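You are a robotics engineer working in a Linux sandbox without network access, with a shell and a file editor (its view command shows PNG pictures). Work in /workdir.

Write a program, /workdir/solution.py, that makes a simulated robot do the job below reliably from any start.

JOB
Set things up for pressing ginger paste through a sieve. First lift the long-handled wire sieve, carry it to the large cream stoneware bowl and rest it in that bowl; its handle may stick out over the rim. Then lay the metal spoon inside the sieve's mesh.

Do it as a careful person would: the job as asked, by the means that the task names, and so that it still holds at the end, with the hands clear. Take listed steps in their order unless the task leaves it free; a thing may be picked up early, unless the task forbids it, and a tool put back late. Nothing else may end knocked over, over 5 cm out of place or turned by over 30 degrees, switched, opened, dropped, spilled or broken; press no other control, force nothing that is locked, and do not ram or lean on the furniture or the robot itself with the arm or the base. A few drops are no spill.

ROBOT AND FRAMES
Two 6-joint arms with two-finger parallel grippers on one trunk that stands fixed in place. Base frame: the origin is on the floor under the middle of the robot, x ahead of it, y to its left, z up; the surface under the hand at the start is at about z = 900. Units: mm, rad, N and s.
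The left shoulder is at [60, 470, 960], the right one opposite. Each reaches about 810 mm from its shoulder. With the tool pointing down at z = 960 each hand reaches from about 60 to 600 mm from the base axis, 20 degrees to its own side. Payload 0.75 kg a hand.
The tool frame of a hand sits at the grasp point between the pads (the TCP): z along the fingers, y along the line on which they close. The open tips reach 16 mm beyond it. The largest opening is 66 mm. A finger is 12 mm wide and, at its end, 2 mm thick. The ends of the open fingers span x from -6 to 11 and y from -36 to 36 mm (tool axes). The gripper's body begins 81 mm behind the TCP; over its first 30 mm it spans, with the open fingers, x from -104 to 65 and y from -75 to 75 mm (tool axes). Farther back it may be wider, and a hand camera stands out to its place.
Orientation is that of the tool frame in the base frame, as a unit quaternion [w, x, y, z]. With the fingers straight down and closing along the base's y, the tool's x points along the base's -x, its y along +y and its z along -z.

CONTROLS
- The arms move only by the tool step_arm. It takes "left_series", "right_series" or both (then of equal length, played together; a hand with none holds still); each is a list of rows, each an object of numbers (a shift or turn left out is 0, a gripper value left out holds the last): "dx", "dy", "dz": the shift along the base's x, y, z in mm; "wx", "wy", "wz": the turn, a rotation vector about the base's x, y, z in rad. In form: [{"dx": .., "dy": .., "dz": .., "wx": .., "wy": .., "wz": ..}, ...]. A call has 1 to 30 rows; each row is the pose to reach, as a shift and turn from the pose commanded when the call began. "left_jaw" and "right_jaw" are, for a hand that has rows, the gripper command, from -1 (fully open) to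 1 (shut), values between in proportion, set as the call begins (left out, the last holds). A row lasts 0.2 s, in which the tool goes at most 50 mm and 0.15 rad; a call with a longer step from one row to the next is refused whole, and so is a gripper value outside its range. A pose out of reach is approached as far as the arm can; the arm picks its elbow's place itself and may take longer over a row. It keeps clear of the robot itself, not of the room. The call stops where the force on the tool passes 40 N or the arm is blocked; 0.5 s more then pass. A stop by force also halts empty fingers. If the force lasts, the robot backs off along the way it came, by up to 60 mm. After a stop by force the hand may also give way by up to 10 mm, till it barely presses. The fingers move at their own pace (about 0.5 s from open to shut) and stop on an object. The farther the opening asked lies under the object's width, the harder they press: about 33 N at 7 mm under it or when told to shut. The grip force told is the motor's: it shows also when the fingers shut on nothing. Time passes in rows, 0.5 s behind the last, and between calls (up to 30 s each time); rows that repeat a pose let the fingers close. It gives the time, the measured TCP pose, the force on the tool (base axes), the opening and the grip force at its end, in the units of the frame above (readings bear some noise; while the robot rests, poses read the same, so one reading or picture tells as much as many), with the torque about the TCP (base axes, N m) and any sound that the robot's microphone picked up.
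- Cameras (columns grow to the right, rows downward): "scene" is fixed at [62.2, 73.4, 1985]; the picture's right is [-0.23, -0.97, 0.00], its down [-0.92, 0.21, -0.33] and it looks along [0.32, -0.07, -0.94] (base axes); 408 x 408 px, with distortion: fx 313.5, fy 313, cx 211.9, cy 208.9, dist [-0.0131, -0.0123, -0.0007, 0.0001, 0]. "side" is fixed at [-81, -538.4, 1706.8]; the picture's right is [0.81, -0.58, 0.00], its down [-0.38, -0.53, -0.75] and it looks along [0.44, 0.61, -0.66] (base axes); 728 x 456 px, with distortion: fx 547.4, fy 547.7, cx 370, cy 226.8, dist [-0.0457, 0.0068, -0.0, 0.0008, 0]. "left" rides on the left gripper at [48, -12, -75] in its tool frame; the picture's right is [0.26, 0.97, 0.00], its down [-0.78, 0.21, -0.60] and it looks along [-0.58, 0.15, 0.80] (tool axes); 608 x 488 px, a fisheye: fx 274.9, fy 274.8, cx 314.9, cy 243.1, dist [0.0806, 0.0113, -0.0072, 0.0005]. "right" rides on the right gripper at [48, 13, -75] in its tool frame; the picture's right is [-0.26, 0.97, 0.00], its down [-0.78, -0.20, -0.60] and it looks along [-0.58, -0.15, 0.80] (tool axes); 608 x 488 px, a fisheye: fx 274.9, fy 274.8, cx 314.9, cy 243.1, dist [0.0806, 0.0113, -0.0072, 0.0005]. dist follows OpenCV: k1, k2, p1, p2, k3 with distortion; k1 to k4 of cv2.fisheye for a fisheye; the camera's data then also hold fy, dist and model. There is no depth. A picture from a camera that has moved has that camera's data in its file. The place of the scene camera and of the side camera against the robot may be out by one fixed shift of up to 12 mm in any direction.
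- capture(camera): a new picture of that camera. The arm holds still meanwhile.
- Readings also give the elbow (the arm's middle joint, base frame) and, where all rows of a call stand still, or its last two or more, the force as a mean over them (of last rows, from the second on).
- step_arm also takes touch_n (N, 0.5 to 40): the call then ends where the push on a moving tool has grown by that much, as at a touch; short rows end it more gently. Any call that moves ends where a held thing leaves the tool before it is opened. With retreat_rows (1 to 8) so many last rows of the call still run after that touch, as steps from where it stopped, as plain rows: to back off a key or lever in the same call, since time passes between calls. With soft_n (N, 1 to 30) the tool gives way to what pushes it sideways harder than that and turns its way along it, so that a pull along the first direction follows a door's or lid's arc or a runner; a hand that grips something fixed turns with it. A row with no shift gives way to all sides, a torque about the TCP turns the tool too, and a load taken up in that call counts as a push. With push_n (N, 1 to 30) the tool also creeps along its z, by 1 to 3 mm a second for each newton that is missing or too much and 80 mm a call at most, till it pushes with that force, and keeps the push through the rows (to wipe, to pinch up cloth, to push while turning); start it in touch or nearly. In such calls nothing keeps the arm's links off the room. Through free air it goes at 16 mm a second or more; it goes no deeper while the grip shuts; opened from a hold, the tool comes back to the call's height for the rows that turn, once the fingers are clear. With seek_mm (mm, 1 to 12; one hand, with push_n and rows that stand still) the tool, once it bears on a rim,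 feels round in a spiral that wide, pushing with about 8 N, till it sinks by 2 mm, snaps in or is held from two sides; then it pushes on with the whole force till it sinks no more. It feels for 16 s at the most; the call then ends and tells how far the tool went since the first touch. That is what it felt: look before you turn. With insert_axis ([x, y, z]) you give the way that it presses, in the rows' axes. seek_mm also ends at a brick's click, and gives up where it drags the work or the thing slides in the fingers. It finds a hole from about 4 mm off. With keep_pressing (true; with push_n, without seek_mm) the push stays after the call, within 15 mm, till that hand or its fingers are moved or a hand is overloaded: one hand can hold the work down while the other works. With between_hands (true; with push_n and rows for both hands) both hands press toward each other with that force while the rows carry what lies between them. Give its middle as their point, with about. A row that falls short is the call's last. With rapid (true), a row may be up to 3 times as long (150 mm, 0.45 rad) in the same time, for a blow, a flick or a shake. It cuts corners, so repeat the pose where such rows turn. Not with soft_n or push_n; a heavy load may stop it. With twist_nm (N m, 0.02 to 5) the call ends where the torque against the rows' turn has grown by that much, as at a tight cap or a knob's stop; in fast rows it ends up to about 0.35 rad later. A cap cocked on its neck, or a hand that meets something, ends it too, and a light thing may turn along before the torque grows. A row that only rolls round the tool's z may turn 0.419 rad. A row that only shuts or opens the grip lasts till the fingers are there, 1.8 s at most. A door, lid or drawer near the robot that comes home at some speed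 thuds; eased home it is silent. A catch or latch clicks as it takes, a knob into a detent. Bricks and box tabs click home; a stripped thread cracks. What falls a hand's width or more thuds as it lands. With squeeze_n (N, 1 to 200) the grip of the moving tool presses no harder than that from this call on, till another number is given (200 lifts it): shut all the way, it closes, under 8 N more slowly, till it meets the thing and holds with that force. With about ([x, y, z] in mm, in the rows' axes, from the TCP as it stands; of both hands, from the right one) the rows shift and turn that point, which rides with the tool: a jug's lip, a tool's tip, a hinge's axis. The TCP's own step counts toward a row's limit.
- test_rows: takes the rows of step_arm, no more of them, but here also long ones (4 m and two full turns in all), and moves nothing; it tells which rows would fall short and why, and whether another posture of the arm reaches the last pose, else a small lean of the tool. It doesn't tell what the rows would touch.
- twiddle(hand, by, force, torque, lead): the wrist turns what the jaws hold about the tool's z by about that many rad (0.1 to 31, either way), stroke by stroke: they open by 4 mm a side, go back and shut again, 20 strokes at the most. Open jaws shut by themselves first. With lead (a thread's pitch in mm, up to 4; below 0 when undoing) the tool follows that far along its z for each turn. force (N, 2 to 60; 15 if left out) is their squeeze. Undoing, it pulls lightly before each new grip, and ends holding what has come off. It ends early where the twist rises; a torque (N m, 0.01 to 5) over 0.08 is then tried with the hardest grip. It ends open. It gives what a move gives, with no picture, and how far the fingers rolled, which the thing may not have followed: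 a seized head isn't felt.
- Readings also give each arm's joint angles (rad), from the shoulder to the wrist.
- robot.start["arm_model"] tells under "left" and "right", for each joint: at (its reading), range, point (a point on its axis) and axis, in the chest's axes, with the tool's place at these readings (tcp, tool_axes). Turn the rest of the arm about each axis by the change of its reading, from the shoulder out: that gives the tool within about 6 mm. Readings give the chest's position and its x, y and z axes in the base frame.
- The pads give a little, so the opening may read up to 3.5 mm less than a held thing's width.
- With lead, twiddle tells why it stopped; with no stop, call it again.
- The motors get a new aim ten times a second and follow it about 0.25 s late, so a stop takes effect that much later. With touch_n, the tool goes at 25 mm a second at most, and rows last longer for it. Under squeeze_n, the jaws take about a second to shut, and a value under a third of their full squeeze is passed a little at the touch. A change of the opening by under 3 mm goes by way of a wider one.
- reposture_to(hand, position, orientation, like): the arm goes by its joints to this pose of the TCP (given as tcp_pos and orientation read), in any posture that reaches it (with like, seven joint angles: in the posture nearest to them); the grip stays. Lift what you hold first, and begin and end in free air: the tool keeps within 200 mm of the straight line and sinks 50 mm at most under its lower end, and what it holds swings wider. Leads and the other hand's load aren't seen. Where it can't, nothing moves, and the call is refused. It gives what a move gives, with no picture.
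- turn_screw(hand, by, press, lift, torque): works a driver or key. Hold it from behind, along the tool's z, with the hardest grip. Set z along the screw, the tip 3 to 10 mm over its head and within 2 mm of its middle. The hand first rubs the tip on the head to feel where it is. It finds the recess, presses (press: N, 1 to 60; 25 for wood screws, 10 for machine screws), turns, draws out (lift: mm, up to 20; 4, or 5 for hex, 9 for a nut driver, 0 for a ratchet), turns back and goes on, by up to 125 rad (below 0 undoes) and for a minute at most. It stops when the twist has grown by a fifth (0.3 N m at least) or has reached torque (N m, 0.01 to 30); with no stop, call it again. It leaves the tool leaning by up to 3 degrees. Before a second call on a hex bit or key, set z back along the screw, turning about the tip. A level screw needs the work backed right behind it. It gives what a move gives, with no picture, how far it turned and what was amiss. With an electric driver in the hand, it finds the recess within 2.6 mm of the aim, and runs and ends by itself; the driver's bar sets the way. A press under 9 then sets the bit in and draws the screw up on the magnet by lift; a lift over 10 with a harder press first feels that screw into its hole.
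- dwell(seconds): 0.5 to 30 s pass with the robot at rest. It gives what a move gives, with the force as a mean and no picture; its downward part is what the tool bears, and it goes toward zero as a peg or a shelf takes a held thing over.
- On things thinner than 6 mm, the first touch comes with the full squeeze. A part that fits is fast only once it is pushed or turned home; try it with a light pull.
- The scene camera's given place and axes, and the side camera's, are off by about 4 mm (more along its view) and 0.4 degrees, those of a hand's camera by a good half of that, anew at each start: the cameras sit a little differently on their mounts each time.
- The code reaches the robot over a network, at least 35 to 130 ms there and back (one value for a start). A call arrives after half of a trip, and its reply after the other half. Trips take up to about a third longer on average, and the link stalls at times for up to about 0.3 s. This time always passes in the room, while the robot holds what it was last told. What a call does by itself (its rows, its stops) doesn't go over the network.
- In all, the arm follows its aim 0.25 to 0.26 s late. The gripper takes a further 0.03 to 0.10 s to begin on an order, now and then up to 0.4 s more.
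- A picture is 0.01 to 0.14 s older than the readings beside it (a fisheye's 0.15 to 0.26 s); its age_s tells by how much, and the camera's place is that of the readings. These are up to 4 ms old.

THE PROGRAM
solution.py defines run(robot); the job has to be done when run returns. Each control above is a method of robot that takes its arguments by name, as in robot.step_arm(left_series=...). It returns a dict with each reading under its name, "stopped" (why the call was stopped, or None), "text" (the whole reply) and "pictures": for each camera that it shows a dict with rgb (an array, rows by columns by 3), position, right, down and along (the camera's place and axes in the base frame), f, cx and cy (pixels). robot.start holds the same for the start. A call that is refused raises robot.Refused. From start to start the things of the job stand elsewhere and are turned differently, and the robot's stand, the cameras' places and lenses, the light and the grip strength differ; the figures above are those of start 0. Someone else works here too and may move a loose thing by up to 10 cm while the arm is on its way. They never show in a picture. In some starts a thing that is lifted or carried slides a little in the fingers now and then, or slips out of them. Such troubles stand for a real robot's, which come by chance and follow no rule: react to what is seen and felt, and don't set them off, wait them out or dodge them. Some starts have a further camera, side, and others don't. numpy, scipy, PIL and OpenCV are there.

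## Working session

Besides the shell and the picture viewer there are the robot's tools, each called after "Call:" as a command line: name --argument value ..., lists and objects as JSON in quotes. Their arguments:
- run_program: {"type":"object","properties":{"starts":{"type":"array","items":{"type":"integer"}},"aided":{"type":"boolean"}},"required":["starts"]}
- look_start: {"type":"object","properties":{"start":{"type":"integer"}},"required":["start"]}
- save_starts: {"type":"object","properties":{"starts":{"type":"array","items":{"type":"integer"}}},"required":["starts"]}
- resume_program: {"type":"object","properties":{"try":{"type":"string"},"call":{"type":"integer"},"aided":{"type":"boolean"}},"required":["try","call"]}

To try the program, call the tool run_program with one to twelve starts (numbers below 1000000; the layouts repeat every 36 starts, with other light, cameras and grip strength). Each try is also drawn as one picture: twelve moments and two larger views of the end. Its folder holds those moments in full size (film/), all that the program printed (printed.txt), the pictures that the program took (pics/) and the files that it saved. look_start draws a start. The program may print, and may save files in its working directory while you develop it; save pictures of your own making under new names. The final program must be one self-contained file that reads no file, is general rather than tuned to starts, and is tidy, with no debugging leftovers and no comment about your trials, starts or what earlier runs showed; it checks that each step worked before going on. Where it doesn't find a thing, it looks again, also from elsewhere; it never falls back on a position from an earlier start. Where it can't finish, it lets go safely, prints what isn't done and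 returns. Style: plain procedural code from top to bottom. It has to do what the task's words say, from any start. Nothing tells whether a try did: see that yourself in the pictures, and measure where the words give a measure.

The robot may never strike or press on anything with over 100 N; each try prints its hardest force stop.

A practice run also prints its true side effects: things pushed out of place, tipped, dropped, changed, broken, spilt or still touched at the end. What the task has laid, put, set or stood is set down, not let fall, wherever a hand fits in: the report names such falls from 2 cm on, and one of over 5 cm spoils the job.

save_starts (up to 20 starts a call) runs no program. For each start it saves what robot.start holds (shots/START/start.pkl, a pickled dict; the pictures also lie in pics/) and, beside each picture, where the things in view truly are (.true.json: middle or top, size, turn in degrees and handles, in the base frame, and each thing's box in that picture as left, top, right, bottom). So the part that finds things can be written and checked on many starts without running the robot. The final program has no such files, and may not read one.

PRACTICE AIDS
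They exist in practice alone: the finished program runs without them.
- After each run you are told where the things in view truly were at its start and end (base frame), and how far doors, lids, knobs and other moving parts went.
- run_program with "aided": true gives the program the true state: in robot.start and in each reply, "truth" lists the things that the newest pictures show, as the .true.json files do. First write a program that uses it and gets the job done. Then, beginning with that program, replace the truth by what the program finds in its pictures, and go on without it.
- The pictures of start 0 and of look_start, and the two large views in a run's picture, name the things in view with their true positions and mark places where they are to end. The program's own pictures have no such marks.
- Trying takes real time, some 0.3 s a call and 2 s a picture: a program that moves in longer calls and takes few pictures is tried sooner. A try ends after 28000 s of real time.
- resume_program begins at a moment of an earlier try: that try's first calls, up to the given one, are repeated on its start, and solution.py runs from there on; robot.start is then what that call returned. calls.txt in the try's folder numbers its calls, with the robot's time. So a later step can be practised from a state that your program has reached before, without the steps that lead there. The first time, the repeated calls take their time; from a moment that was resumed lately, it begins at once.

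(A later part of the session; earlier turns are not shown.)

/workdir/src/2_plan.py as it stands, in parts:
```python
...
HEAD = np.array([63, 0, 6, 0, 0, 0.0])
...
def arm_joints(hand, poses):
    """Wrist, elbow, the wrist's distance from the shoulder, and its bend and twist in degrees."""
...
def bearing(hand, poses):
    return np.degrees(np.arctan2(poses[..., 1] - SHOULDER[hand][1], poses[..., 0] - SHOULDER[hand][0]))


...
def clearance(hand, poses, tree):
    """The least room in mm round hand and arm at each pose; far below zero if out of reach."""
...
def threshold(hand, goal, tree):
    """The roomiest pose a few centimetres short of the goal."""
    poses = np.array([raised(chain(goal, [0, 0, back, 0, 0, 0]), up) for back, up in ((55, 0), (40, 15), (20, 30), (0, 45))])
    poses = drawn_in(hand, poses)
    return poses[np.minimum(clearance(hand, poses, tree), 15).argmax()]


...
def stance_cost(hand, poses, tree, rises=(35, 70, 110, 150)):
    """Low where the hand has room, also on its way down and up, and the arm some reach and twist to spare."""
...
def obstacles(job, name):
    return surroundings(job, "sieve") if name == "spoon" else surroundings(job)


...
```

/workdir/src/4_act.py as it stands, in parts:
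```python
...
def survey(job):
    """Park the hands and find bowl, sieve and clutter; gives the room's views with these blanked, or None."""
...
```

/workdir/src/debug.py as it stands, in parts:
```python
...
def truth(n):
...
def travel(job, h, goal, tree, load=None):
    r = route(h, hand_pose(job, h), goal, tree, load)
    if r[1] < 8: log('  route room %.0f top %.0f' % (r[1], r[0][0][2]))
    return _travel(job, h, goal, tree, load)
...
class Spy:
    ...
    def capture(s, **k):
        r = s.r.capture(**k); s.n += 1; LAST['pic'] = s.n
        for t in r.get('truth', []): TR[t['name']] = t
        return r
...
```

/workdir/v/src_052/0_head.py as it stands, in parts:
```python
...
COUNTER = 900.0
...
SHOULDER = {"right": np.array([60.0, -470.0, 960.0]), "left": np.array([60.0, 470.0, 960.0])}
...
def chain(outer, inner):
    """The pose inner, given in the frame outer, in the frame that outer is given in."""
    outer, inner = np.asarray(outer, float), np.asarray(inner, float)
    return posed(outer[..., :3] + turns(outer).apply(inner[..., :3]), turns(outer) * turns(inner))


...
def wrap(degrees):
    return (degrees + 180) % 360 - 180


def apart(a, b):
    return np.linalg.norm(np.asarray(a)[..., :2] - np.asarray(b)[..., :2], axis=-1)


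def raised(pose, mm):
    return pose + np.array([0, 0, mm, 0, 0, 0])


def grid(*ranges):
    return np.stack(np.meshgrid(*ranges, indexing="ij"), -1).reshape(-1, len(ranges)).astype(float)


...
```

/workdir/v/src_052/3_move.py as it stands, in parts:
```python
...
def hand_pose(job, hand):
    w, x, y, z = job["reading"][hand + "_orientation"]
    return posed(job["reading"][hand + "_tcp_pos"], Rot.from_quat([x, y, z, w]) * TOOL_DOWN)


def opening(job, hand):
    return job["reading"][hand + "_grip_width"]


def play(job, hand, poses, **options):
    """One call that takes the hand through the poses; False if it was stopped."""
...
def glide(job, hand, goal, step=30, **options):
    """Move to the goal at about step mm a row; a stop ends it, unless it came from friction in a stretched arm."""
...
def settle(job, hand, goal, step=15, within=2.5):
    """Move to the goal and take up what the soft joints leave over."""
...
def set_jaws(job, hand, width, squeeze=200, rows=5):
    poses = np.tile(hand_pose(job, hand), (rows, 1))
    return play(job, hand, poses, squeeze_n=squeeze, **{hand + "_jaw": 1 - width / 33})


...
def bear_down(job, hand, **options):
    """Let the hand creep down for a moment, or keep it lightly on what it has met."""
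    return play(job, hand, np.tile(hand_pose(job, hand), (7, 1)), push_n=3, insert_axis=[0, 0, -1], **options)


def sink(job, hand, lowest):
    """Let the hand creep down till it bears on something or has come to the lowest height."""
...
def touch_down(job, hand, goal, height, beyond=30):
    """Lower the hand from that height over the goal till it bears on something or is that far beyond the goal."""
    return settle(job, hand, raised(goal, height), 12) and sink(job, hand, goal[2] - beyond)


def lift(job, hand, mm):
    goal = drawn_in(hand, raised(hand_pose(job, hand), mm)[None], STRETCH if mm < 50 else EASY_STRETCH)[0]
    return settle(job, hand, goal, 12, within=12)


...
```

View /workdir/runs/059_start136/film.png

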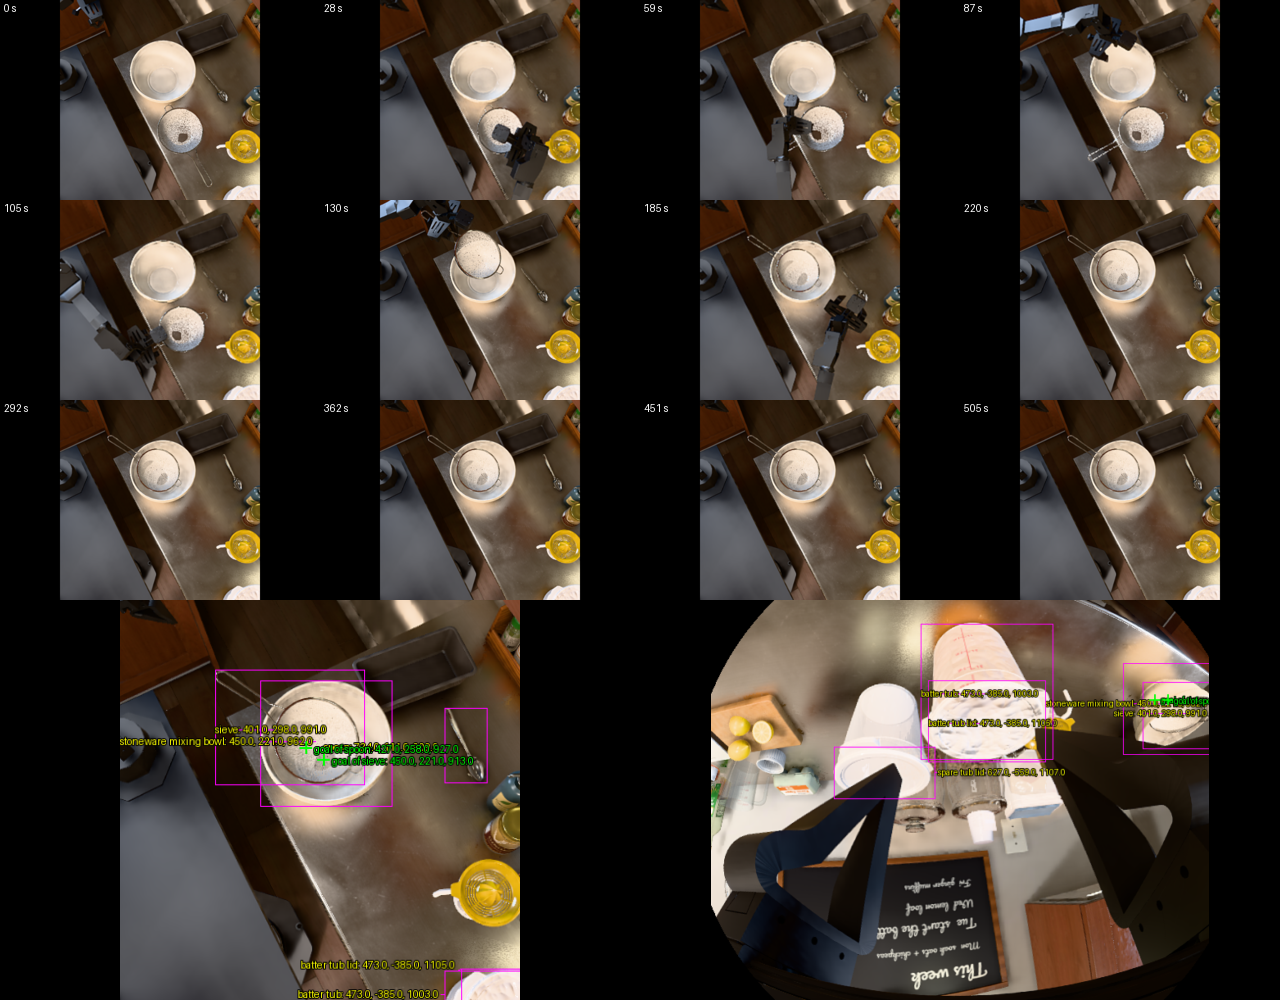

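```bash
cd /workdir; cat mkprobe.sh build.sh; ls p*.py; cat $(ls -t p*.py | head -1); sed -n 92,106p runs/059_start123/calls.txt | tr '\n' ';'; echo; sed -n 84,100p runs/059_start136/calls.txt | tr '\n' ';'
```

```text
#!/bin/sh
# mkprobe.sh file : library + debug hooks + probe's run
cd /workdir; cat src/0_head.py src/1_vision.py src/1b_find.py src/2_plan.py src/3_move.py src/4_act.py $1 src/debug.py > solution.py
#!/bin/sh
cd /workdir; cat src/0_head.py src/1_vision.py src/1b_find.py src/2_plan.py src/3_move.py src/4_act.py > solution.py
[ "$1" = clean ] || cat src/debug.py >> solution.py
python -m pyflakes solution.py 2>/dev/null || python -c "import ast;ast.parse(open('/workdir/solution.py').read())"
p1.py
p10.py
p2.py
p3.py
p4.py
p5.py
p6.py
p7.py
p8.py
p9.py
def run(robot):
    job={'robot':robot,'reading':robot.start};h='right'
    def rep(w):
        robot.capture(camera='scene');s=truth('sieve')
        print(w,'w%.1f g%.0f'%(opening(job,h),job['reading'][h+'_grasp_force']),'sieve',s,'hand',hand_pose(job,h)[2:],'in hand',wrap(chain(invert(s),hand_pose(job,h))))
    park(job,h)
    g=np.array([63,-53,-14,-125,14,-19.])
    robot.capture(camera='scene');home=truth('sieve')
    for k,(pitch,up) in enumerate(((-6.3,0),(-1,0),(4,0),(-11,0),(-1,10),(-6.3,10),(9,0))):
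        robot.capture(camera='scene');s=truth('sieve');G=chain(s,g)
        set_jaws(job,h,54,rows=2);settle(job,h,raised(G,70),30)
        robot.capture(camera='scene');s=truth('sieve');G=chain(s,g)
        settle(job,h,G,10);set_jaws(job,h,0);print('--',pitch,up);rep(' shut')
        lift(job,h,35)
        place=on_counter('sieve',home[0],home[1]-10,-120 if k%2==0 else -95);place[4]=pitch
        goal=chain(place,g)
        settle(job,h,raised(goal,30),20)
        touch_down(job,h,goal,14)
        if up: settle(job,h,raised(hand_pose(job,h),up+4),10)
        rep(' down %.0f'%(hand_pose(job,h)-goal)[2])
        set_jaws(job,h,0,squeeze=2);rep(' eased')
        set_jaws(job,h,46);rep(' open');lift(job,h,70);rep(' free')
92 169.3 s step_arm;93 170.8 s step_arm;94 172.6 s step_arm;95 174.6 s step_arm;96 176.3 s step_arm;97 180.9 s step_arm;98 181.0 s capture;99 181.0 s capture;100 182.9 s capture;101 183.1 s capture;102 206.0 s step_arm;103 207.2 s step_arm;104 208.2 s step_arm;105 208.2 s capture;106 211.6 s step_arm;
```

```bash
cd /workdir
cat > p11.py <<'EOF'


def run(robot):
    job={'robot':robot,'reading':robot.start};h='right'
    def rep(w):
        robot.capture(camera='scene');s=truth('spoon');p=hand_pose(job,h);t=chain(p,[0,0,-16,0,0,0])
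        print(w,'hand',p,'span %.0f'%arm_joints(h,p[None])[2][0],'F',np.array(job['reading'][h+'_force']),'spoon',s,'tip-head (out, left)',Rot.from_euler('z',-bearing(h,p),degrees=True).apply(t[:3]-chain(s*[1,1,1,1,0,0],HEAD)[:3])[:2])
    def at(b,r,pitch,z=906):
        return chain(np.r_[SHOULDER[h][:2]+r*np.array([np.cos(np.radians(b)),np.sin(np.radians(b))]),z,b,pitch,0],[0,0,16,0,0,0])
    def straight(goal,n=6):
        p=hand_pose(job,h);return play(job,h,p+np.minimum(np.arange(1,n+3)/n,1)[:,None]*np.r_[(goal-p)[:3],wrap((goal-p)[3:])])
    set_jaws(job,h,4,rows=2)
    glide(job,h,at(38,640,45,1150));settle(job,h,at(38,720,52,960),20)
    for pitch in (62,57,52,47,42):
        settle(job,h,at(37,715,pitch,935),12);sink(job,h,890);rep('bare %d'%pitch);lift(job,h,25)
    for pitch,out in ((48,0),(48,8),(48,-8),(48,16),(40,0)):
        robot.capture(camera='scene');head=chain(truth('spoon')*[1,1,1,1,0,0],HEAD);b=bearing(h,head);r=apart(head,SHOULDER[h])
        G=at(b,r+out,pitch,935);settle(job,h,at(b,r-20,pitch,940),12);straight(G);straight(G,2)
        print('--',pitch,out);rep('above');sink(job,h,890);rep('sunk')
        u=np.array([np.cos(np.radians(b)),np.sin(np.radians(b)),0,0,0,0])
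        for d in (12,12,16):
            play(job,h,hand_pose(job,h)-np.linspace(0,d*u,5)[1:],push_n=4,insert_axis=[0,0,-1]);rep(' drag')
        lift(job,h,30);rep('free')
EOF
./mkprobe.sh p11.py
```

```text
(no output)
```

Call:
resume_program --try "059_start123" --call 101 --aided true

```text
start 123: the program ran to its end; ended at 331 s after 138 calls; force stops 1, the hardest at 40 N; side effects: china bowl was pushed out of place; picture: runs/060_start123/film.png
truly, at the start (base frame, mm): sieve middle [400.0, -180.0, 946.0], turned -90.0 degrees; stoneware mixing bowl middle [408.0, 153.0, 962.0], turned 91.0 degrees; spoon middle [646.0, 28.0, 909.0], turned 155.0 degrees; batter tub lid middle [473.0, -485.0, 1105.0], turned -90.0 degrees; batter tub middle [473.0, -485.0, 1003.0], turned -90.0 degrees; yellow citrus reamer middle [574.0, -287.0, 1030.0], turned -90.0 degrees; spare tub lid middle [627.0, -659.0, 1107.0], turned -90.0 degrees; juicer cup middle [566.0, -286.0, 961.0], turned -90.0 degrees; spare tub middle [627.0, -662.0, 1004.0], turned -90.0 degrees
truly, at the end (base frame, mm): sieve middle [418.0, 207.0, 990.0], turned 153.0 degrees; stoneware mixing bowl middle [495.0, 171.0, 962.0], turned 22.0 degrees; spoon middle [646.0, 28.0, 909.0], turned 155.0 degrees; hand soap bottle middle [733.0, -140.0, 986.0], turned -65.0 degrees; hand soap pump middle [725.0, -136.0, 1091.0], slid to -0.0 (shut 0.0, open 12.0); ginger paste jar middle [694.0, -203.0, 962.0], turned -70.0 degrees; loaf tin middle [740.0, 195.0, 935.0], turned 1.0 degrees; gold jar lid middle [694.0, -203.0, 1022.0], turned -70.0 degrees; juicer cup middle [566.0, -286.0, 961.0], turned -90.0 degrees; yellow citrus reamer middle [574.0, -287.0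, 1030.0], turned -90.0 degrees; left lid clip middle [841.0, -119.0, 1100.0], turned to 0.0 degrees (shut 0.0, open 110.0); front lid clip middle [788.0, -216.0, 1100.0], turned to 0.0 degrees (shut 0.0, open 110.0); brown sugar bag middle [844.0, -209.0, 992.0], turned -83.0 degrees; steel milk jug middle [669.0, -336.0, 947.0], turned -150.0 degrees; tall food box middle [852.0, -208.0, 1007.0], turned -83.0 degrees; blue cleaning cloth middle [845.0, -214.0, 1121.0], its own corners [[876.0, -132.0, 1129.0], [880.0, -136.0, 1128.0], [797.0, -145.0, 1122.0], [800.0, -143.0, 1123.0]], 18% lying open
truly, parts that move: hand soap pump slides from 0 (shut) to 12 (open) mm: -0 at the start, -0 to -0 on the way, -0 at the end; front lid clip turns from 0 (shut) to 110 (open) degrees: 0 at the start, 0 to 0 on the way, 0 at the end; left lid clip turns from 0 (shut) to 110 (open) degrees: 0 at the start, 0 to 0 on the way, 0 at the end
and [579.  37. 968.  44.  50.   1.] span 587 F [ 9.  6. 12.] spoon [646.  28. 900. 155.   0.   0.] tip-head (out, left) [-7. -5.]
sunk hand [579.  38. 968.  43.  51.   1.] span 587 F [16. 11. 15.] spoon [646.  28. 900. 155.   0.   0.] tip-head (out, left) [-6. -5.]
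 drag hand [571.  31. 966.  40.  50.   3.] span 577 F [21. 20. 11.] spoon [646.  28. 900. 155.   0.   0.] tip-head (out, left) [-17.  -4.]
 drag hand [561.  24. 966.  41.  50.   3.] span 567 F [20. 20. 11.] spoon [646.  28. 900. 155.   0.   0.] tip-head (out, left) [-29.  -2.]
 drag hand [546.  12. 947.  45.  48.  -0.] span 550 F [15. 15.  1.] spoon [646.  28. 900. 155.   0.   0.] tip-head (out, left) [-49.  -1.]
free hand [547.  12. 976.  45.  48.  -1.] span 558 F [-1. -1. -8.] spoon [646.  28. 900. 155.   0.   0.] tip-head (out, left) [-48.  -1.]
-- 48 16
above hand [588.  53. 974.  43.  51.   2.] span 606 F [ -5. -11.  24.] spoon [646.  28. 900. 155.   0.   0.] tip-head (out, left) [11. -0.]
sunk hand [586.  52. 964.  42.  49.   3.] span 606 F [ 1. -5. 16.] spoon [646.  28. 900. 155.   0.   0.] tip-head (out, left) [ 8. -0.]
 drag hand [577.  44. 963.  41.  48.   3.] span 597 F [22. 17. 19.] spoon [646.  28. 900. 155.   0.   0.] tip-head (out, left) [-5.  1.]
 drag hand [567.  37. 961.  42.  47.   2.] span 588 F [23. 20. 15.] spoon [646.  28. 900. 155.   0.   0.] tip-head (out, left) [-17.   3.]
 drag hand [554.  26. 958.  43.  46.   2.] span 574 F [19. 19. 10.] spoon [646.  28. 900. 155.   0.   0.] tip-head (out, left) [-33.   5.]
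free hand [553.  28. 988.  44.  46.   1.] span 583 F [-14. -15.  -6.] spoon [646.  28. 900. 155.   0.   0.] tip-head (out, left) [-33.   7.]
-- 40 0
above hand [577.  39. 962.  45.  44.  -0.] span 606 F [ 0. -2. 16.] spoon [646.  28. 900. 155.   0.   0.] tip-head (out, left) [-8. -3.]
sunk hand [576.  38. 962.  44.  43.   0.] span 606 F [-3. -5. 12.] spoon [646.  28. 900. 155.   0.   0.] tip-head (out, left) [-10.  -3.]
 drag hand [575.  37. 957.  43.  43.   1.] span 605 F [10.  8. 13.] spoon [646.  28. 900. 155.   0.   0.] tip-head (out, left) [-11.  -3.]
 drag hand [567.  28. 956.  42.  42.   2.] span 595 F [22. 20. 14.] spoon [646.  28. 900. 155.   0.   0.] tip-head (out, left) [-24.  -4.]
 drag hand [554.  17. 952.  42.  41.   2.] span 581 F [23. 19. 10.] spoon [646.  28. 900. 155.   0.   0.] tip-head (out, left) [-41.  -3.]
free hand [555.  17. 970.  43.  41.   1.] span 586 F [-4. -3. -7.] spoon [646.  28. 900. 155.   0.   0.] tip-head (out, left) [-40.  -3.]
```

```bash
cd /workdir; python - <<'EOF'
s=open('p11.py').read()
s=s.replace("job={'robot':robot,'reading':robot.start};h='right'","""job={"robot": robot, "reading": robot.start, "ground": np.array([[408,153],[400,-60],[400,-270.]]), "via": None, "carried": None, "full force": 0.0, "mirages": [], "glimpse": {}, "setbacks": Counter()};h='right'
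    survey(job);job['spoon']=truth('spoon');tree=obstacles(job,'spoon')""")
s=s.replace("    glide(job,h,at(38,640,45,1150));settle(job,h,at(38,720,52,960),20)\n","    if not travel(job,h,at(38,715,52,950),tree): print('no way');return\n")
open('p11.py','w').write(s)
EOF
./mkprobe.sh p11.py
```

```text
(no output)
```

Call:
resume_program --try "059_start123" --call 101 --aided true

```text
start 123: the program ran to its end; ended at 338 s after 143 calls; force stops 1, the hardest at 40 N; side effects: china bowl was pushed out of place; picture: runs/061_start123/film.png
truly, at the start (base frame, mm): sieve middle [400.0, -180.0, 946.0], turned -90.0 degrees; stoneware mixing bowl middle [408.0, 153.0, 962.0], turned 91.0 degrees; spoon middle [646.0, 28.0, 909.0], turned 155.0 degrees; batter tub lid middle [473.0, -485.0, 1105.0], turned -90.0 degrees; batter tub middle [473.0, -485.0, 1003.0], turned -90.0 degrees; yellow citrus reamer middle [574.0, -287.0, 1030.0], turned -90.0 degrees; spare tub lid middle [627.0, -659.0, 1107.0], turned -90.0 degrees; juicer cup middle [566.0, -286.0, 961.0], turned -90.0 degrees; spare tub middle [627.0, -662.0, 1004.0], turned -90.0 degrees
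truly, at the end (base frame, mm): sieve middle [393.0, 195.0, 990.0], turned 173.0 degrees; stoneware mixing bowl middle [480.0, 187.0, 962.0], turned 41.0 degrees; spoon middle [647.0, 32.0, 909.0], turned 153.0 degrees; hand soap bottle middle [733.0, -140.0, 986.0], turned -65.0 degrees; loaf tin middle [725.0, 196.0, 935.0], turned -2.0 degrees; ginger paste jar middle [694.0, -203.0, 962.0], turned -70.0 degrees; gold jar lid middle [694.0, -203.0, 1022.0], turned -70.0 degrees; hand soap pump middle [725.0, -136.0, 1091.0], slid to -0.0 (shut 0.0, open 12.0); juicer cup middle [566.0, -286.0, 961.0], turned -90.0 degrees; yellow citrus reamer middle [574.0, -287.0, 1030.0], turned -90.0 degrees; left lid clip middle [841.0, -119.0, 1100.0], turned to 0.0 degrees (shut 0.0, open 110.0); steel milk jug middle [669.0, -336.0, 947.0], turned -150.0 degrees; front lid clip middle [788.0, -216.0, 1100.0], turned to 0.0 degrees (shut 0.0, open 110.0); brown sugar bag middle [844.0, -209.0, 992.0], turned -83.0 degrees; tall food box middle [852.0, -208.0, 1007.0], turned -83.0 degrees; spice jar middle [958.0, 19.0, 958.0], turned -70.0 degrees
truly, parts that move: hand soap pump slides from 0 (shut) to 12 (open) mm: -0 at the start, -0 to -0 on the way, -0 at the end; left lid clip turns from 0 (shut) to 110 (open) degrees: 0 at the start, 0 to 0 on the way, 0 at the end; front lid clip turns from 0 (shut) to 110 (open) degrees: 0 at the start, 0 to 0 on the way, 0 at the end
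 -8
above hand [578.  38. 966.  42.  50.   2.] span 588 F [6. 4. 8.] spoon [646.  28. 900. 155.   0.   0.] tip-head (out, left) [-8. -4.]
sunk hand [578.  38. 966.  42.  50.   2.] span 588 F [3. 1. 7.] spoon [646.  28. 900. 155.   0.   0.] tip-head (out, left) [-8. -4.]
 drag hand [570.  31. 965.  40.  50.   4.] span 578 F [21. 19. 12.] spoon [646.  28. 900. 155.   0.   0.] tip-head (out, left) [-18.  -3.]
 drag hand [560.  24. 965.  41.  50.   3.] span 567 F [19. 20. 11.] spoon [646.  28. 900. 155.   0.   0.] tip-head (out, left) [-30.  -1.]
 drag hand [546.  11. 944.  45.  47.   1.] span 551 F [16. 15.  1.] spoon [646.  28. 900. 155.   0.   0.] tip-head (out, left) [-49.  -1.]
free hand [547.  12. 976.  45.  47.   0.] span 560 F [ 9. 10. -3.] spoon [646.  28. 900. 155.   0.   0.] tip-head (out, left) [-48.  -1.]
-- 48 16
above hand [587.  55. 964.  42.  50.   2.] span 606 F [ 3. -3. 23.] spoon [646.  28. 900. 155.   0.   0.] tip-head (out, left) [12.  2.]
sunk hand [586.  54. 965.  41.  50.   4.] span 606 F [ 7.  2. 21.] spoon [646.  28. 900. 155.   0.   0.] tip-head (out, left) [10.  2.]
 drag hand [577.  46. 962.  40.  48.   4.] span 598 F [21. 18. 18.] spoon [646.  28. 900. 155.   0.   0.] tip-head (out, left) [-2.  3.]
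 drag hand [567.  38. 960.  41.  47.   3.] span 588 F [22. 19. 14.] spoon [646.  28. 900. 155.   0.   0.] tip-head (out, left) [-15.   4.]
 drag hand [554.  29. 958.  42.  46.   2.] span 575 F [21. 19. 12.] spoon [646.  28. 900. 155.   0.   0.] tip-head (out, left) [-31.   6.]
free hand [553.  30. 988.  43.  46.   1.] span 584 F [-16. -16.  -6.] spoon [646.  28. 900. 155.   0.   0.] tip-head (out, left) [-31.   9.]
-- 40 0
above hand [578.  38. 959.  43.  43.   1.] span 606 F [ 4. -2. 15.] spoon [646.  28. 900. 155.   0.   0.] tip-head (out, left) [-8. -5.]
sunk hand [578.  37. 958.  43.  43.   1.] span 606 F [ 4. -2. 11.] spoon [646.  28. 900. 155.   0.   0.] tip-head (out, left) [-9. -5.]
 drag hand [563.  30. 916.  46.  39.  -1.] span 594 F [27. 26.  1.] spoon [647.  32. 900. 153.  -2.  17.] tip-head (out, left) [-31.  -2.]
 drag hand [555.  24. 916.  46.  40.  -1.] span 581 F [22. 22.  3.] spoon [647.  32. 900. 153.  -2.  17.] tip-head (out, left) [-41.  -1.]
 drag hand [544.  13. 915.  46.  41.  -1.] span 563 F [22. 21.  5.] spoon [647.  32. 900. 153.  -2.  17.] tip-head (out, left) [-56.  -0.]
free hand [545.  14. 940.  46.  41.  -1.] span 571 F [-1. -1. -9.] spoon [647.  32. 900. 153.  -2.  17.] tip-head (out, left) [-55.  -0.]
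```

```bash
cd /workdir; sed 's/\. / /g; s/\.\]/]/g; s/  */ /g; s/tip-head (out, left)/th/' runs/061*/printed.txt | head -24
```

```text
bare 62 hand [619 -48 941 37 64 -0] span 527 F [10 7 2] spoon [646 28 900 155 0 0] th [ -23 -100]
bare 57 hand [623 -46 913 37 59 0] span 537 F [-2 -1 9] spoon [646 28 900 155 0 0] th [ -20 -101]
bare 52 hand [621 -47 914 37 54 -0] span 545 F [-5 -5 9] spoon [646 28 900 155 0 0] th [ -22 -100]
bare 47 hand [622 -46 915 37 48 -0] span 563 F [2 1 7] spoon [646 28 900 155 0 0] th [ -22 -100]
bare 42 hand [624 -45 915 37 43 0] span 578 F [-2 -2 6] spoon [646 28 900 155 0 0] th [ -21 -100]
-- 48 0
above hand [582 47 967 43 50 1] span 598 F [-19 -21 6] spoon [646 28 900 155 0 0] th [ 2 -1]
sunk hand [583 47 966 42 50 2] span 598 F [-19 -21 6] spoon [646 28 900 155 0 0] th [ 3 -1]
 drag hand [576 40 964 39 50 5] span 588 F [21 20 14] spoon [646 28 900 155 0 0] th [-7 -2]
 drag hand [568 31 964 40 50 4] span 577 F [22 19 13] spoon [646 28 900 155 0 0] th [-19 -2]
 drag hand [557 17 958 43 48 1] span 562 F [10 9 3] spoon [646 28 900 155 0 0] th [-37 -4]
free hand [556 20 980 43 48 1] span 570 F [ 8 9 -2] spoon [646 28 900 155 0 0] th [-36 -2]
-- 48 8
above hand [593 49 965 41 50 3] span 605 F [10 -3 30] spoon [646 28 900 155 0 0] th [11 -7]
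sunk hand [592 48 964 40 50 3] span 605 F [10 -1 24] spoon [646 28 900 155 0 0] th [10 -7]
 drag hand [582 38 963 40 47 3] span 599 F [24 15 22] spoon [646 28 900 155 0 0] th [-4 -7]
 drag hand [571 31 963 42 46 1] span 590 F [24 18 17] spoon [646 28 900 155 0 0] th [-18 -5]
 drag hand [556 22 964 44 45 0] span 577 F [23 17 14] spoon [646 28 900 155 0 0] th [-34 -0]
free hand [555 23 989 45 44 -1] span 585 F [-18 -17 -5] spoon [646 28 900 155 0 0] th [-35 2]
-- 48 -8
above hand [578 38 966 42 50 2] span 588 F [6 4 8] spoon [646 28 900 155 0 0] th [-8 -4]
sunk hand [578 38 966 42 50 2] span 588 F [3 1 7] spoon [646 28 900 155 0 0] th [-8 -4]
 drag hand [570 31 965 40 50 4] span 578 F [21 19 12] spoon [646 28 900 155 0 0] th [-18 -3]
 drag hand [560 24 965 41 50 3] span 567 F [19 20 11] spoon [646 28 900 155 0 0] th [-30 -1]
```

```bash
cd /workdir; cat runs/061*/log.txt | cut -c1-200; sed -n 1,40p runs/061*/calls.txt | tr '\n' ';'
```

```text
SURVEY bowl 1.69 [4 -5 0 0] | sieve_in_bowl 0.49 [1 -10 -4 -2] | sieve 0.19 | rea 2.4[583 -292] | jar 0.7[696 -208] | bot 0.4[738 -146] | tub 0.8[470 -486] | pan 1.2[717 196]
short [-0 -3 -4 -0 -1 -0] of [613 -38 960 38 52 0]
short [-0 0 7 0 1 0] of [621 -47 945 37 52 0]
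short [1 1 -9 -0 -1 -0] of [622 -46 940 37 48 -0]
short [-0 0 -5 0 -1 -0] of [624 -45 940 37 43 0]
short [-1 2 -8 0 -1 -0] of [557 17 988 43 48 1]
short [3 -1 16 -2 2 1] of [566 32 951 45 48 -0]
short [-2 1 -5 1 -1 -1] of [556 22 994 44 45 0]
short [3 0 15 -3 2 2] of [566 32 951 45 48 -0]
STOP t298 r [579 37 968 43 50 0] w4.1 g0 F[20 20 6] goal [575 41 946 45 48 -0] (right hand): the force on the tool passed its limit at 40
short [3 -1 16 -2 1 2] of [566 32 951 45 48 -0]
short [1 -2 10 -1 6 1] of [567 33 952 45 40 0]
short [1 1 -5 -0 -0 0] of [544 13 945 46 41 -1]
END sieve [464 188 996 173 17 3] spoon [647 32 900 153 -2 17] bowl [480 187]
1 1.2 s step_arm;2 3.0 s step_arm;3 4.1 s step_arm;4 6.1 s step_arm;5 6.1 s capture;6 6.2 s capture;7 8.3 s capture;8 8.5 s capture;9 21.8 s step_arm;10 23.0 s step_arm;11 23.1 s capture;12 23.1 s capture;13 23.7 s capture;14 27.7 s step_arm;15 28.7 s step_arm;16 28.7 s capture;17 32.1 s step_arm;18 33.5 s step_arm;19 34.5 s step_arm;20 34.5 s capture;21 40.0 s step_arm;22 42.5 s step_arm;23 42.6 s capture;24 42.6 s capture;25 44.2 s capture;26 44.4 s capture;27 61.7 s step_arm;28 62.8 s step_arm;29 62.8 s capture;30 66.7 s step_arm;31 68.5 s step_arm;32 69.5 s step_arm;33 69.5 s capture;34 72.9 s step_arm;35 74.1 s step_arm;36 75.0 s step_arm;37 77.0 s step_arm;38 77.1 s capture;39 78.5 s step_arm;40 79.6 s step_arm;
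```

View /workdir/runs/061_start123/film.png

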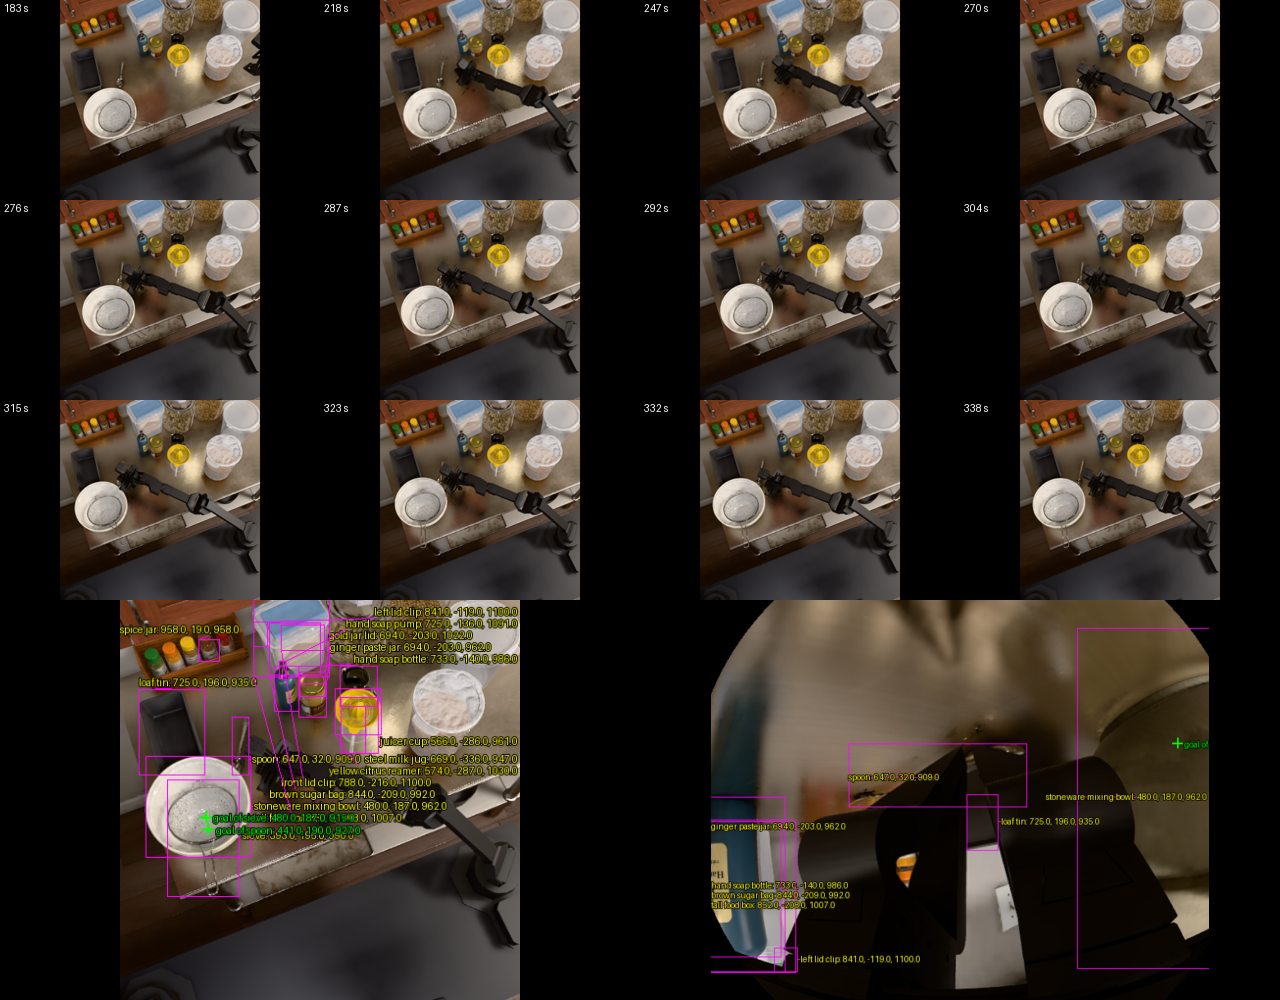

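```bash
cd /workdir
cat > p12.py <<'EOF'


def plan_pinch(job, hand, tree):
    head = chain(job["spoon"], HEAD)
    turn, pitch, spin, short = grid(range(-20, 21, 5), range(36, 55, 2), [-90, 90], range(25, 56, 5)).T
    ahead, zero = bearing(hand, head), 0 * turn
    tips = chain(np.r_[head[:2], COUNTER + 2, ahead, 0, 0], np.c_[-short, zero, zero, turn, pitch, zero])
    poses = chain(chain(tips, np.c_[zero, zero, zero, spin, zero, zero]), np.c_[zero, -spin / 8, zero + 16, zero, zero, zero])
    slid = poses + np.minimum(short, 30)[:, None] * np.r_[np.cos(np.radians(ahead)), np.sin(np.radians(ahead)), 0, 0, 0, 0]
    cost = stance_cost(hand, poses, tree) + (pitch / 54) ** 8 + short / 8 + (turn / 20) ** 2
    best = cost.argmin()
    print('plan', cost[best], turn[best], pitch[best], spin[best], short[best], 'room', clearance(hand, poses[best][None], tree))
    return poses[best], short[best], spin[best]


def run(robot):
    job={"robot": robot, "reading": robot.start, "ground": np.array([[408,153],[400,-60],[400,-270.]]), "via": None, "carried": None, "full force": 0.0, "mirages": [], "glimpse": {}, "setbacks": Counter()};h='right'
    survey(job);job['spoon']=truth('spoon');tree=obstacles(job,'spoon')
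    def rep(w,cam=h):
        robot.capture(camera=cam);s=truth('spoon');p=hand_pose(job,h);t=chain(p,[0,np.sign(spin)*(opening(job,h)/2+1),-16,0,0,0])
        print(w,'hand',p,'w%.1f g%.0f'%(opening(job,h),job['reading'][h+'_grasp_force']),'span %.0f'%arm_joints(h,p[None])[2][0],'F',np.array(job['reading'][h+'_force']),'spoon',s,'th',Rot.from_euler('z',-bearing(h,p),degrees=True).apply(t[:3]-chain(s*[1,1,1,1,0,0],HEAD)[:3]+[0,0,6]))
    start,short,spin=plan_pinch(job,h,tree)
    out=np.r_[start[:2]-SHOULDER[h][:2],0,0,0,0]/apart(start,SHOULDER[h])
    set_jaws(job,h,20,rows=2)
    if not travel(job,h,threshold(h,start,tree),tree): print('no way');return
    rep('threshold')
    touch_down(job,h,start,14);rep('down')
    play(job,h,hand_pose(job,h)+np.minimum(np.arange(1,11)/8,1)[:,None]*(short+5)*out,push_n=2,insert_axis=[0,0,-1]);rep('slid')
    bear_down(job,h,**{h+'_jaw':1-10/33});rep('half')
    bear_down(job,h,**{h+'_jaw':1});rep('shut')
    p=hand_pose(job,h)
    glide(job,h,raised(p-30*out,10),8);rep('pulled')
    glide(job,h,raised(p-110*out,10),12);rep('pulled')
    sink(job,h,p[2]-10);rep('sunk')
    set_jaws(job,h,20);rep('open')
    glide(job,h,raised(hand_pose(job,h)-35*out,10),10);rep('back')
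    lift(job,h,45);rep('free','scene')
EOF
./mkprobe.sh p12.py
```

```text
(no output)
```

Call:
resume_program --try "059_start123" --call 101 --aided true

```text
start 123: the program ran to its end; ended at 235 s after 35 calls; force stops 0; side effects: none; picture: runs/062_start123/film.png
truly, at the start (base frame, mm): sieve middle [400.0, -180.0, 946.0], turned -90.0 degrees; stoneware mixing bowl middle [408.0, 153.0, 962.0], turned 91.0 degrees; spoon middle [646.0, 28.0, 909.0], turned 155.0 degrees; batter tub lid middle [473.0, -485.0, 1105.0], turned -90.0 degrees; batter tub middle [473.0, -485.0, 1003.0], turned -90.0 degrees; yellow citrus reamer middle [574.0, -287.0, 1030.0], turned -90.0 degrees; spare tub lid middle [627.0, -659.0, 1107.0], turned -90.0 degrees; juicer cup middle [566.0, -286.0, 961.0], turned -90.0 degrees; spare tub middle [627.0, -662.0, 1004.0], turned -90.0 degrees
truly, at the end (base frame, mm): sieve middle [348.0, 87.0, 990.0], turned -133.0 degrees; stoneware mixing bowl middle [408.0, 153.0, 962.0], turned 92.0 degrees; spoon middle [582.0, -35.0, 909.0], turned 147.0 degrees; juicer cup middle [566.0, -286.0, 961.0], turned -90.0 degrees; ginger paste jar middle [694.0, -203.0, 962.0], turned -70.0 degrees; yellow citrus reamer middle [574.0, -287.0, 1030.0], turned -90.0 degrees; hand soap bottle middle [733.0, -140.0, 986.0], turned -65.0 degrees; gold jar lid middle [694.0, -203.0, 1022.0], turned -70.0 degrees; hand soap pump middle [725.0, -136.0, 1091.0], slid to -0.0 (shut 0.0, open 12.0); loaf tin middle [710.0, 200.0, 935.0], turned -6.0 degrees; steel milk jug middle [669.0, -336.0, 947.0], turned -150.0 degrees; front lid clip middle [788.0, -216.0, 1100.0], turned to 0.0 degrees (shut 0.0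, open 110.0); left lid clip middle [841.0, -119.0, 1100.0], turned to 0.0 degrees (shut 0.0, open 110.0); brown sugar bag middle [844.0, -209.0, 992.0], turned -83.0 degrees; tall food box middle [852.0, -208.0, 1007.0], turned -83.0 degrees; blue cleaning cloth middle [845.0, -214.0, 1121.0], its own corners [[876.0, -132.0, 1129.0], [880.0, -136.0, 1128.0], [797.0, -145.0, 1122.0], [800.0, -143.0, 1123.0]], 18% lying open
truly, parts that move: hand soap pump slides from 0 (shut) to 12 (open) mm: -0 at the start, -0 to -0 on the way, -0 at the end; left lid clip turns from 0 (shut) to 110 (open) degrees: 0 at the start, 0 to 0 on the way, 0 at the end; front lid clip turns from 0 (shut) to 110 (open) degrees: 0 at the start, 0 to 0 on the way, 0 at the end
plan 5.533667138467622 15.0 54.0 -90.0 25.0 room [32.]
threshold hand [546.  -7. 953. -30.   0.  54.] w20.0 g0 span 529 F [0. 1. 3.] spoon [646.  28. 900. 155.   0.   0.] th [-67. -13.  35.]
down hand [570.  34. 918. -31.   1.  56.] w20.0 g0 span 564 F [ 1. -1.  8.] spoon [646.  28. 900. 155.   0.   0.] th [-21.   0.  -0.]
slid hand [591.  53. 917. -31.   0.  55.] w20.0 g1 span 593 F [-26. -20.   3.] spoon [653.  35. 900. 150.  -2.  17.] th [-8. -2. -1.]
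half hand [591.  55. 918. -30.   1.  55.] w10.1 g0 span 593 F [-9. -8.  6.] spoon [655.  39. 901. 149.  -2.  29.] th [-9. -2.  3.]
shut hand [591.  55. 918. -30.   0.  56.] w1.6 g33 span 593 F [-0.  0.  7.] spoon [656.  41. 911. 149.   0.   8.] th [-9. -2. -3.]
pulled hand [570.  36. 917. -30.   1.  55.] w1.6 g33 span 567 F [23. 18.  3.] spoon [636.  21. 908. 149.  -2.   8.] th [-9. -1. -2.]
pulled hand [510. -23. 916. -30.  -0.  54.] w1.6 g33 span 485 F [16. 12. -5.] spoon [576. -40. 906. 148.   0.   7.] th [-9.  0. -1.]
sunk hand [512. -22. 920. -30.   0.  56.] w1.6 g33 span 482 F [8. 4. 8.] spoon [579. -40. 911. 148.   0.   9.] th [-9.  2. -1.]
open hand [512. -22. 921. -30.   0.  57.] w19.6 g0 span 482 F [4. 3. 0.] spoon [582. -35. 900. 147.  -2.  17.] th [-20.  -1.   3.]
back hand [487. -47. 919. -30.   0.  56.] w19.6 g0 span 450 F [14. 12. -1.] spoon [582. -35. 900. 147.  -2.  17.] th [-55.  -1.   1.]
free hand [488. -46. 963. -30.  -0.  55.] w19.6 g0 span 462 F [ 2.  2. -6.] spoon [582. -35. 900. 147.  -2.  17.] th [-54.  -1.  45.]
```

Call:
resume_program --try "059_start136" --call 93 --aided true

```text
start 136: the program ran to its end; ended at 212 s after 34 calls; force stops 0; side effects: none; picture: runs/063_start136/film.png
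truly, at the start (base frame, mm): sieve middle [400.0, -80.0, 946.0], turned -90.0 degrees; stoneware mixing bowl middle [450.0, 220.0, 962.0], turned -90.0 degrees; spoon middle [635.0, 99.0, 909.0], turned -87.0 degrees; batter tub lid middle [473.0, -385.0, 1105.0], turned -90.0 degrees; batter tub middle [473.0, -385.0, 1003.0], turned -90.0 degrees; spare tub lid middle [627.0, -559.0, 1107.0], turned -90.0 degrees; spare tub middle [627.0, -562.0, 1004.0], turned -90.0 degrees; yellow citrus reamer middle [574.0, -187.0, 1030.0], turned -90.0 degrees; juicer cup middle [566.0, -186.0, 961.0], turned -90.0 degrees
truly, at the end (base frame, mm): sieve middle [401.0, 298.0, 991.0], turned 122.0 degrees; stoneware mixing bowl middle [450.0, 221.0, 962.0], turned -92.0 degrees; spoon middle [734.0, 111.0, 909.0], turned -97.0 degrees; juicer cup middle [566.0, -189.0, 961.0], turned -85.0 degrees; yellow citrus reamer middle [574.0, -187.0, 1030.0], turned -82.0 degrees; ginger paste jar middle [694.0, -103.0, 962.0], turned -70.0 degrees; gold jar lid middle [694.0, -103.0, 1022.0], turned -70.0 degrees; hand soap bottle middle [733.0, -40.0, 986.0], turned -65.0 degrees; steel milk jug middle [669.0, -236.0, 947.0], turned -150.0 degrees; hand soap pump middle [725.0, -36.0, 1091.0], slid to -0.0 (shut 0.0, open 12.0); front lid clip middle [788.0, -116.0, 1100.0], turned to 0.0 degrees (shut 0.0, open 110.0); brown sugar bag middle [844.0, -109.0, 992.0], turned -83.0 degrees; batter tub middle [473.0, -385.0, 1003.0], turned -90.0 degrees; tall food box middle [852.0, -108.0, 1007.0], turned -83.0 degrees; left lid clip middle [841.0, -19.0, 1100.0], turned to 0.0 degrees (shut 0.0, open 110.0); batter tub lid middle [473.0, -385.0, 1105.0], turned -90.0 degrees
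truly, parts that move: hand soap pump slides from 0 (shut) to 12 (open) mm: -0 at the start, -0 to -0 on the way, -0 at the end; front lid clip turns from 0 (shut) to 110 (open) degrees: 0 at the start, 0 to 0 on the way, 0 at the end; left lid clip turns from 0 (shut) to 110 (open) degrees: 0 at the start, 0 to 0 on the way, 0 at the end
plan 6.500293610112323 -10.0 54.0 90.0 25.0 room [26.]
threshold hand [599.   8. 962. 121.   0. -54.] w19.9 g0 span 573 F [-22. -24.  -3.] spoon [691. 107. 900. -81.  -2.  11.] th [-94.  39.  44.]
down hand [617.  17. 916. 121.   1. -55.] w19.9 g0 span 584 F [1. 2. 8.] spoon [734. 111. 900. -97.  -2.  17.] th [-96.  47.  -2.]
slid hand [633.  33. 916. 121.   0. -55.] w19.9 g0 span 605 F [-10.  -9.   5.] spoon [734. 111. 900. -97.  -2.  17.] th [-74.  49.  -2.]
half hand [633.  33. 917. 121.   1. -55.] w10.0 g0 span 605 F [3. 4. 9.] spoon [734. 111. 900. -97.  -2.  17.] th [-71.  48.   3.]
shut hand [634.  32. 916. 121.   1. -55.] w0.0 g22 span 605 F [-9. -9.  8.] spoon [734. 111. 900. -97.  -2.  17.] th [-68.  47.   7.]
pulled hand [613.  10. 915. 121.   0. -54.] w0.0 g22 span 578 F [23. 22.  5.] spoon [734. 111. 900. -97.  -2.  17.] th [-98.  43.   5.]
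pulled hand [550. -42. 914. 121.  -0. -53.] w0.0 g21 span 499 F [14. 16. -2.] spoon [734. 111. 900. -97.  -2.  17.] th [-181.   46.    4.]
sunk hand [550. -41. 918. 122.  -0. -55.] w0.0 g22 span 496 F [ 3.  3. 10.] spoon [734. 111. 900. -97.  -2.  17.] th [-179.   46.    8.]
open hand [550. -41. 918. 121.  -0. -55.] w19.9 g0 span 495 F [ 1.  2. -0.] spoon [734. 111. 900. -97.  -2.  17.] th [-185.   47.    0.]
back hand [524. -64. 917. 122.  -0. -55.] w19.3 g0 span 463 F [13. 15. -1.] spoon [734. 111. 900. -97.  -2.  17.] th [-219.   48.   -1.]
free hand [525. -62. 961. 121.  -0. -55.] w19.9 g0 span 474 F [ 1. -1. -8.] spoon [734. 111. 900. -97.  -2.  17.] th [-217.   49.   43.]
```

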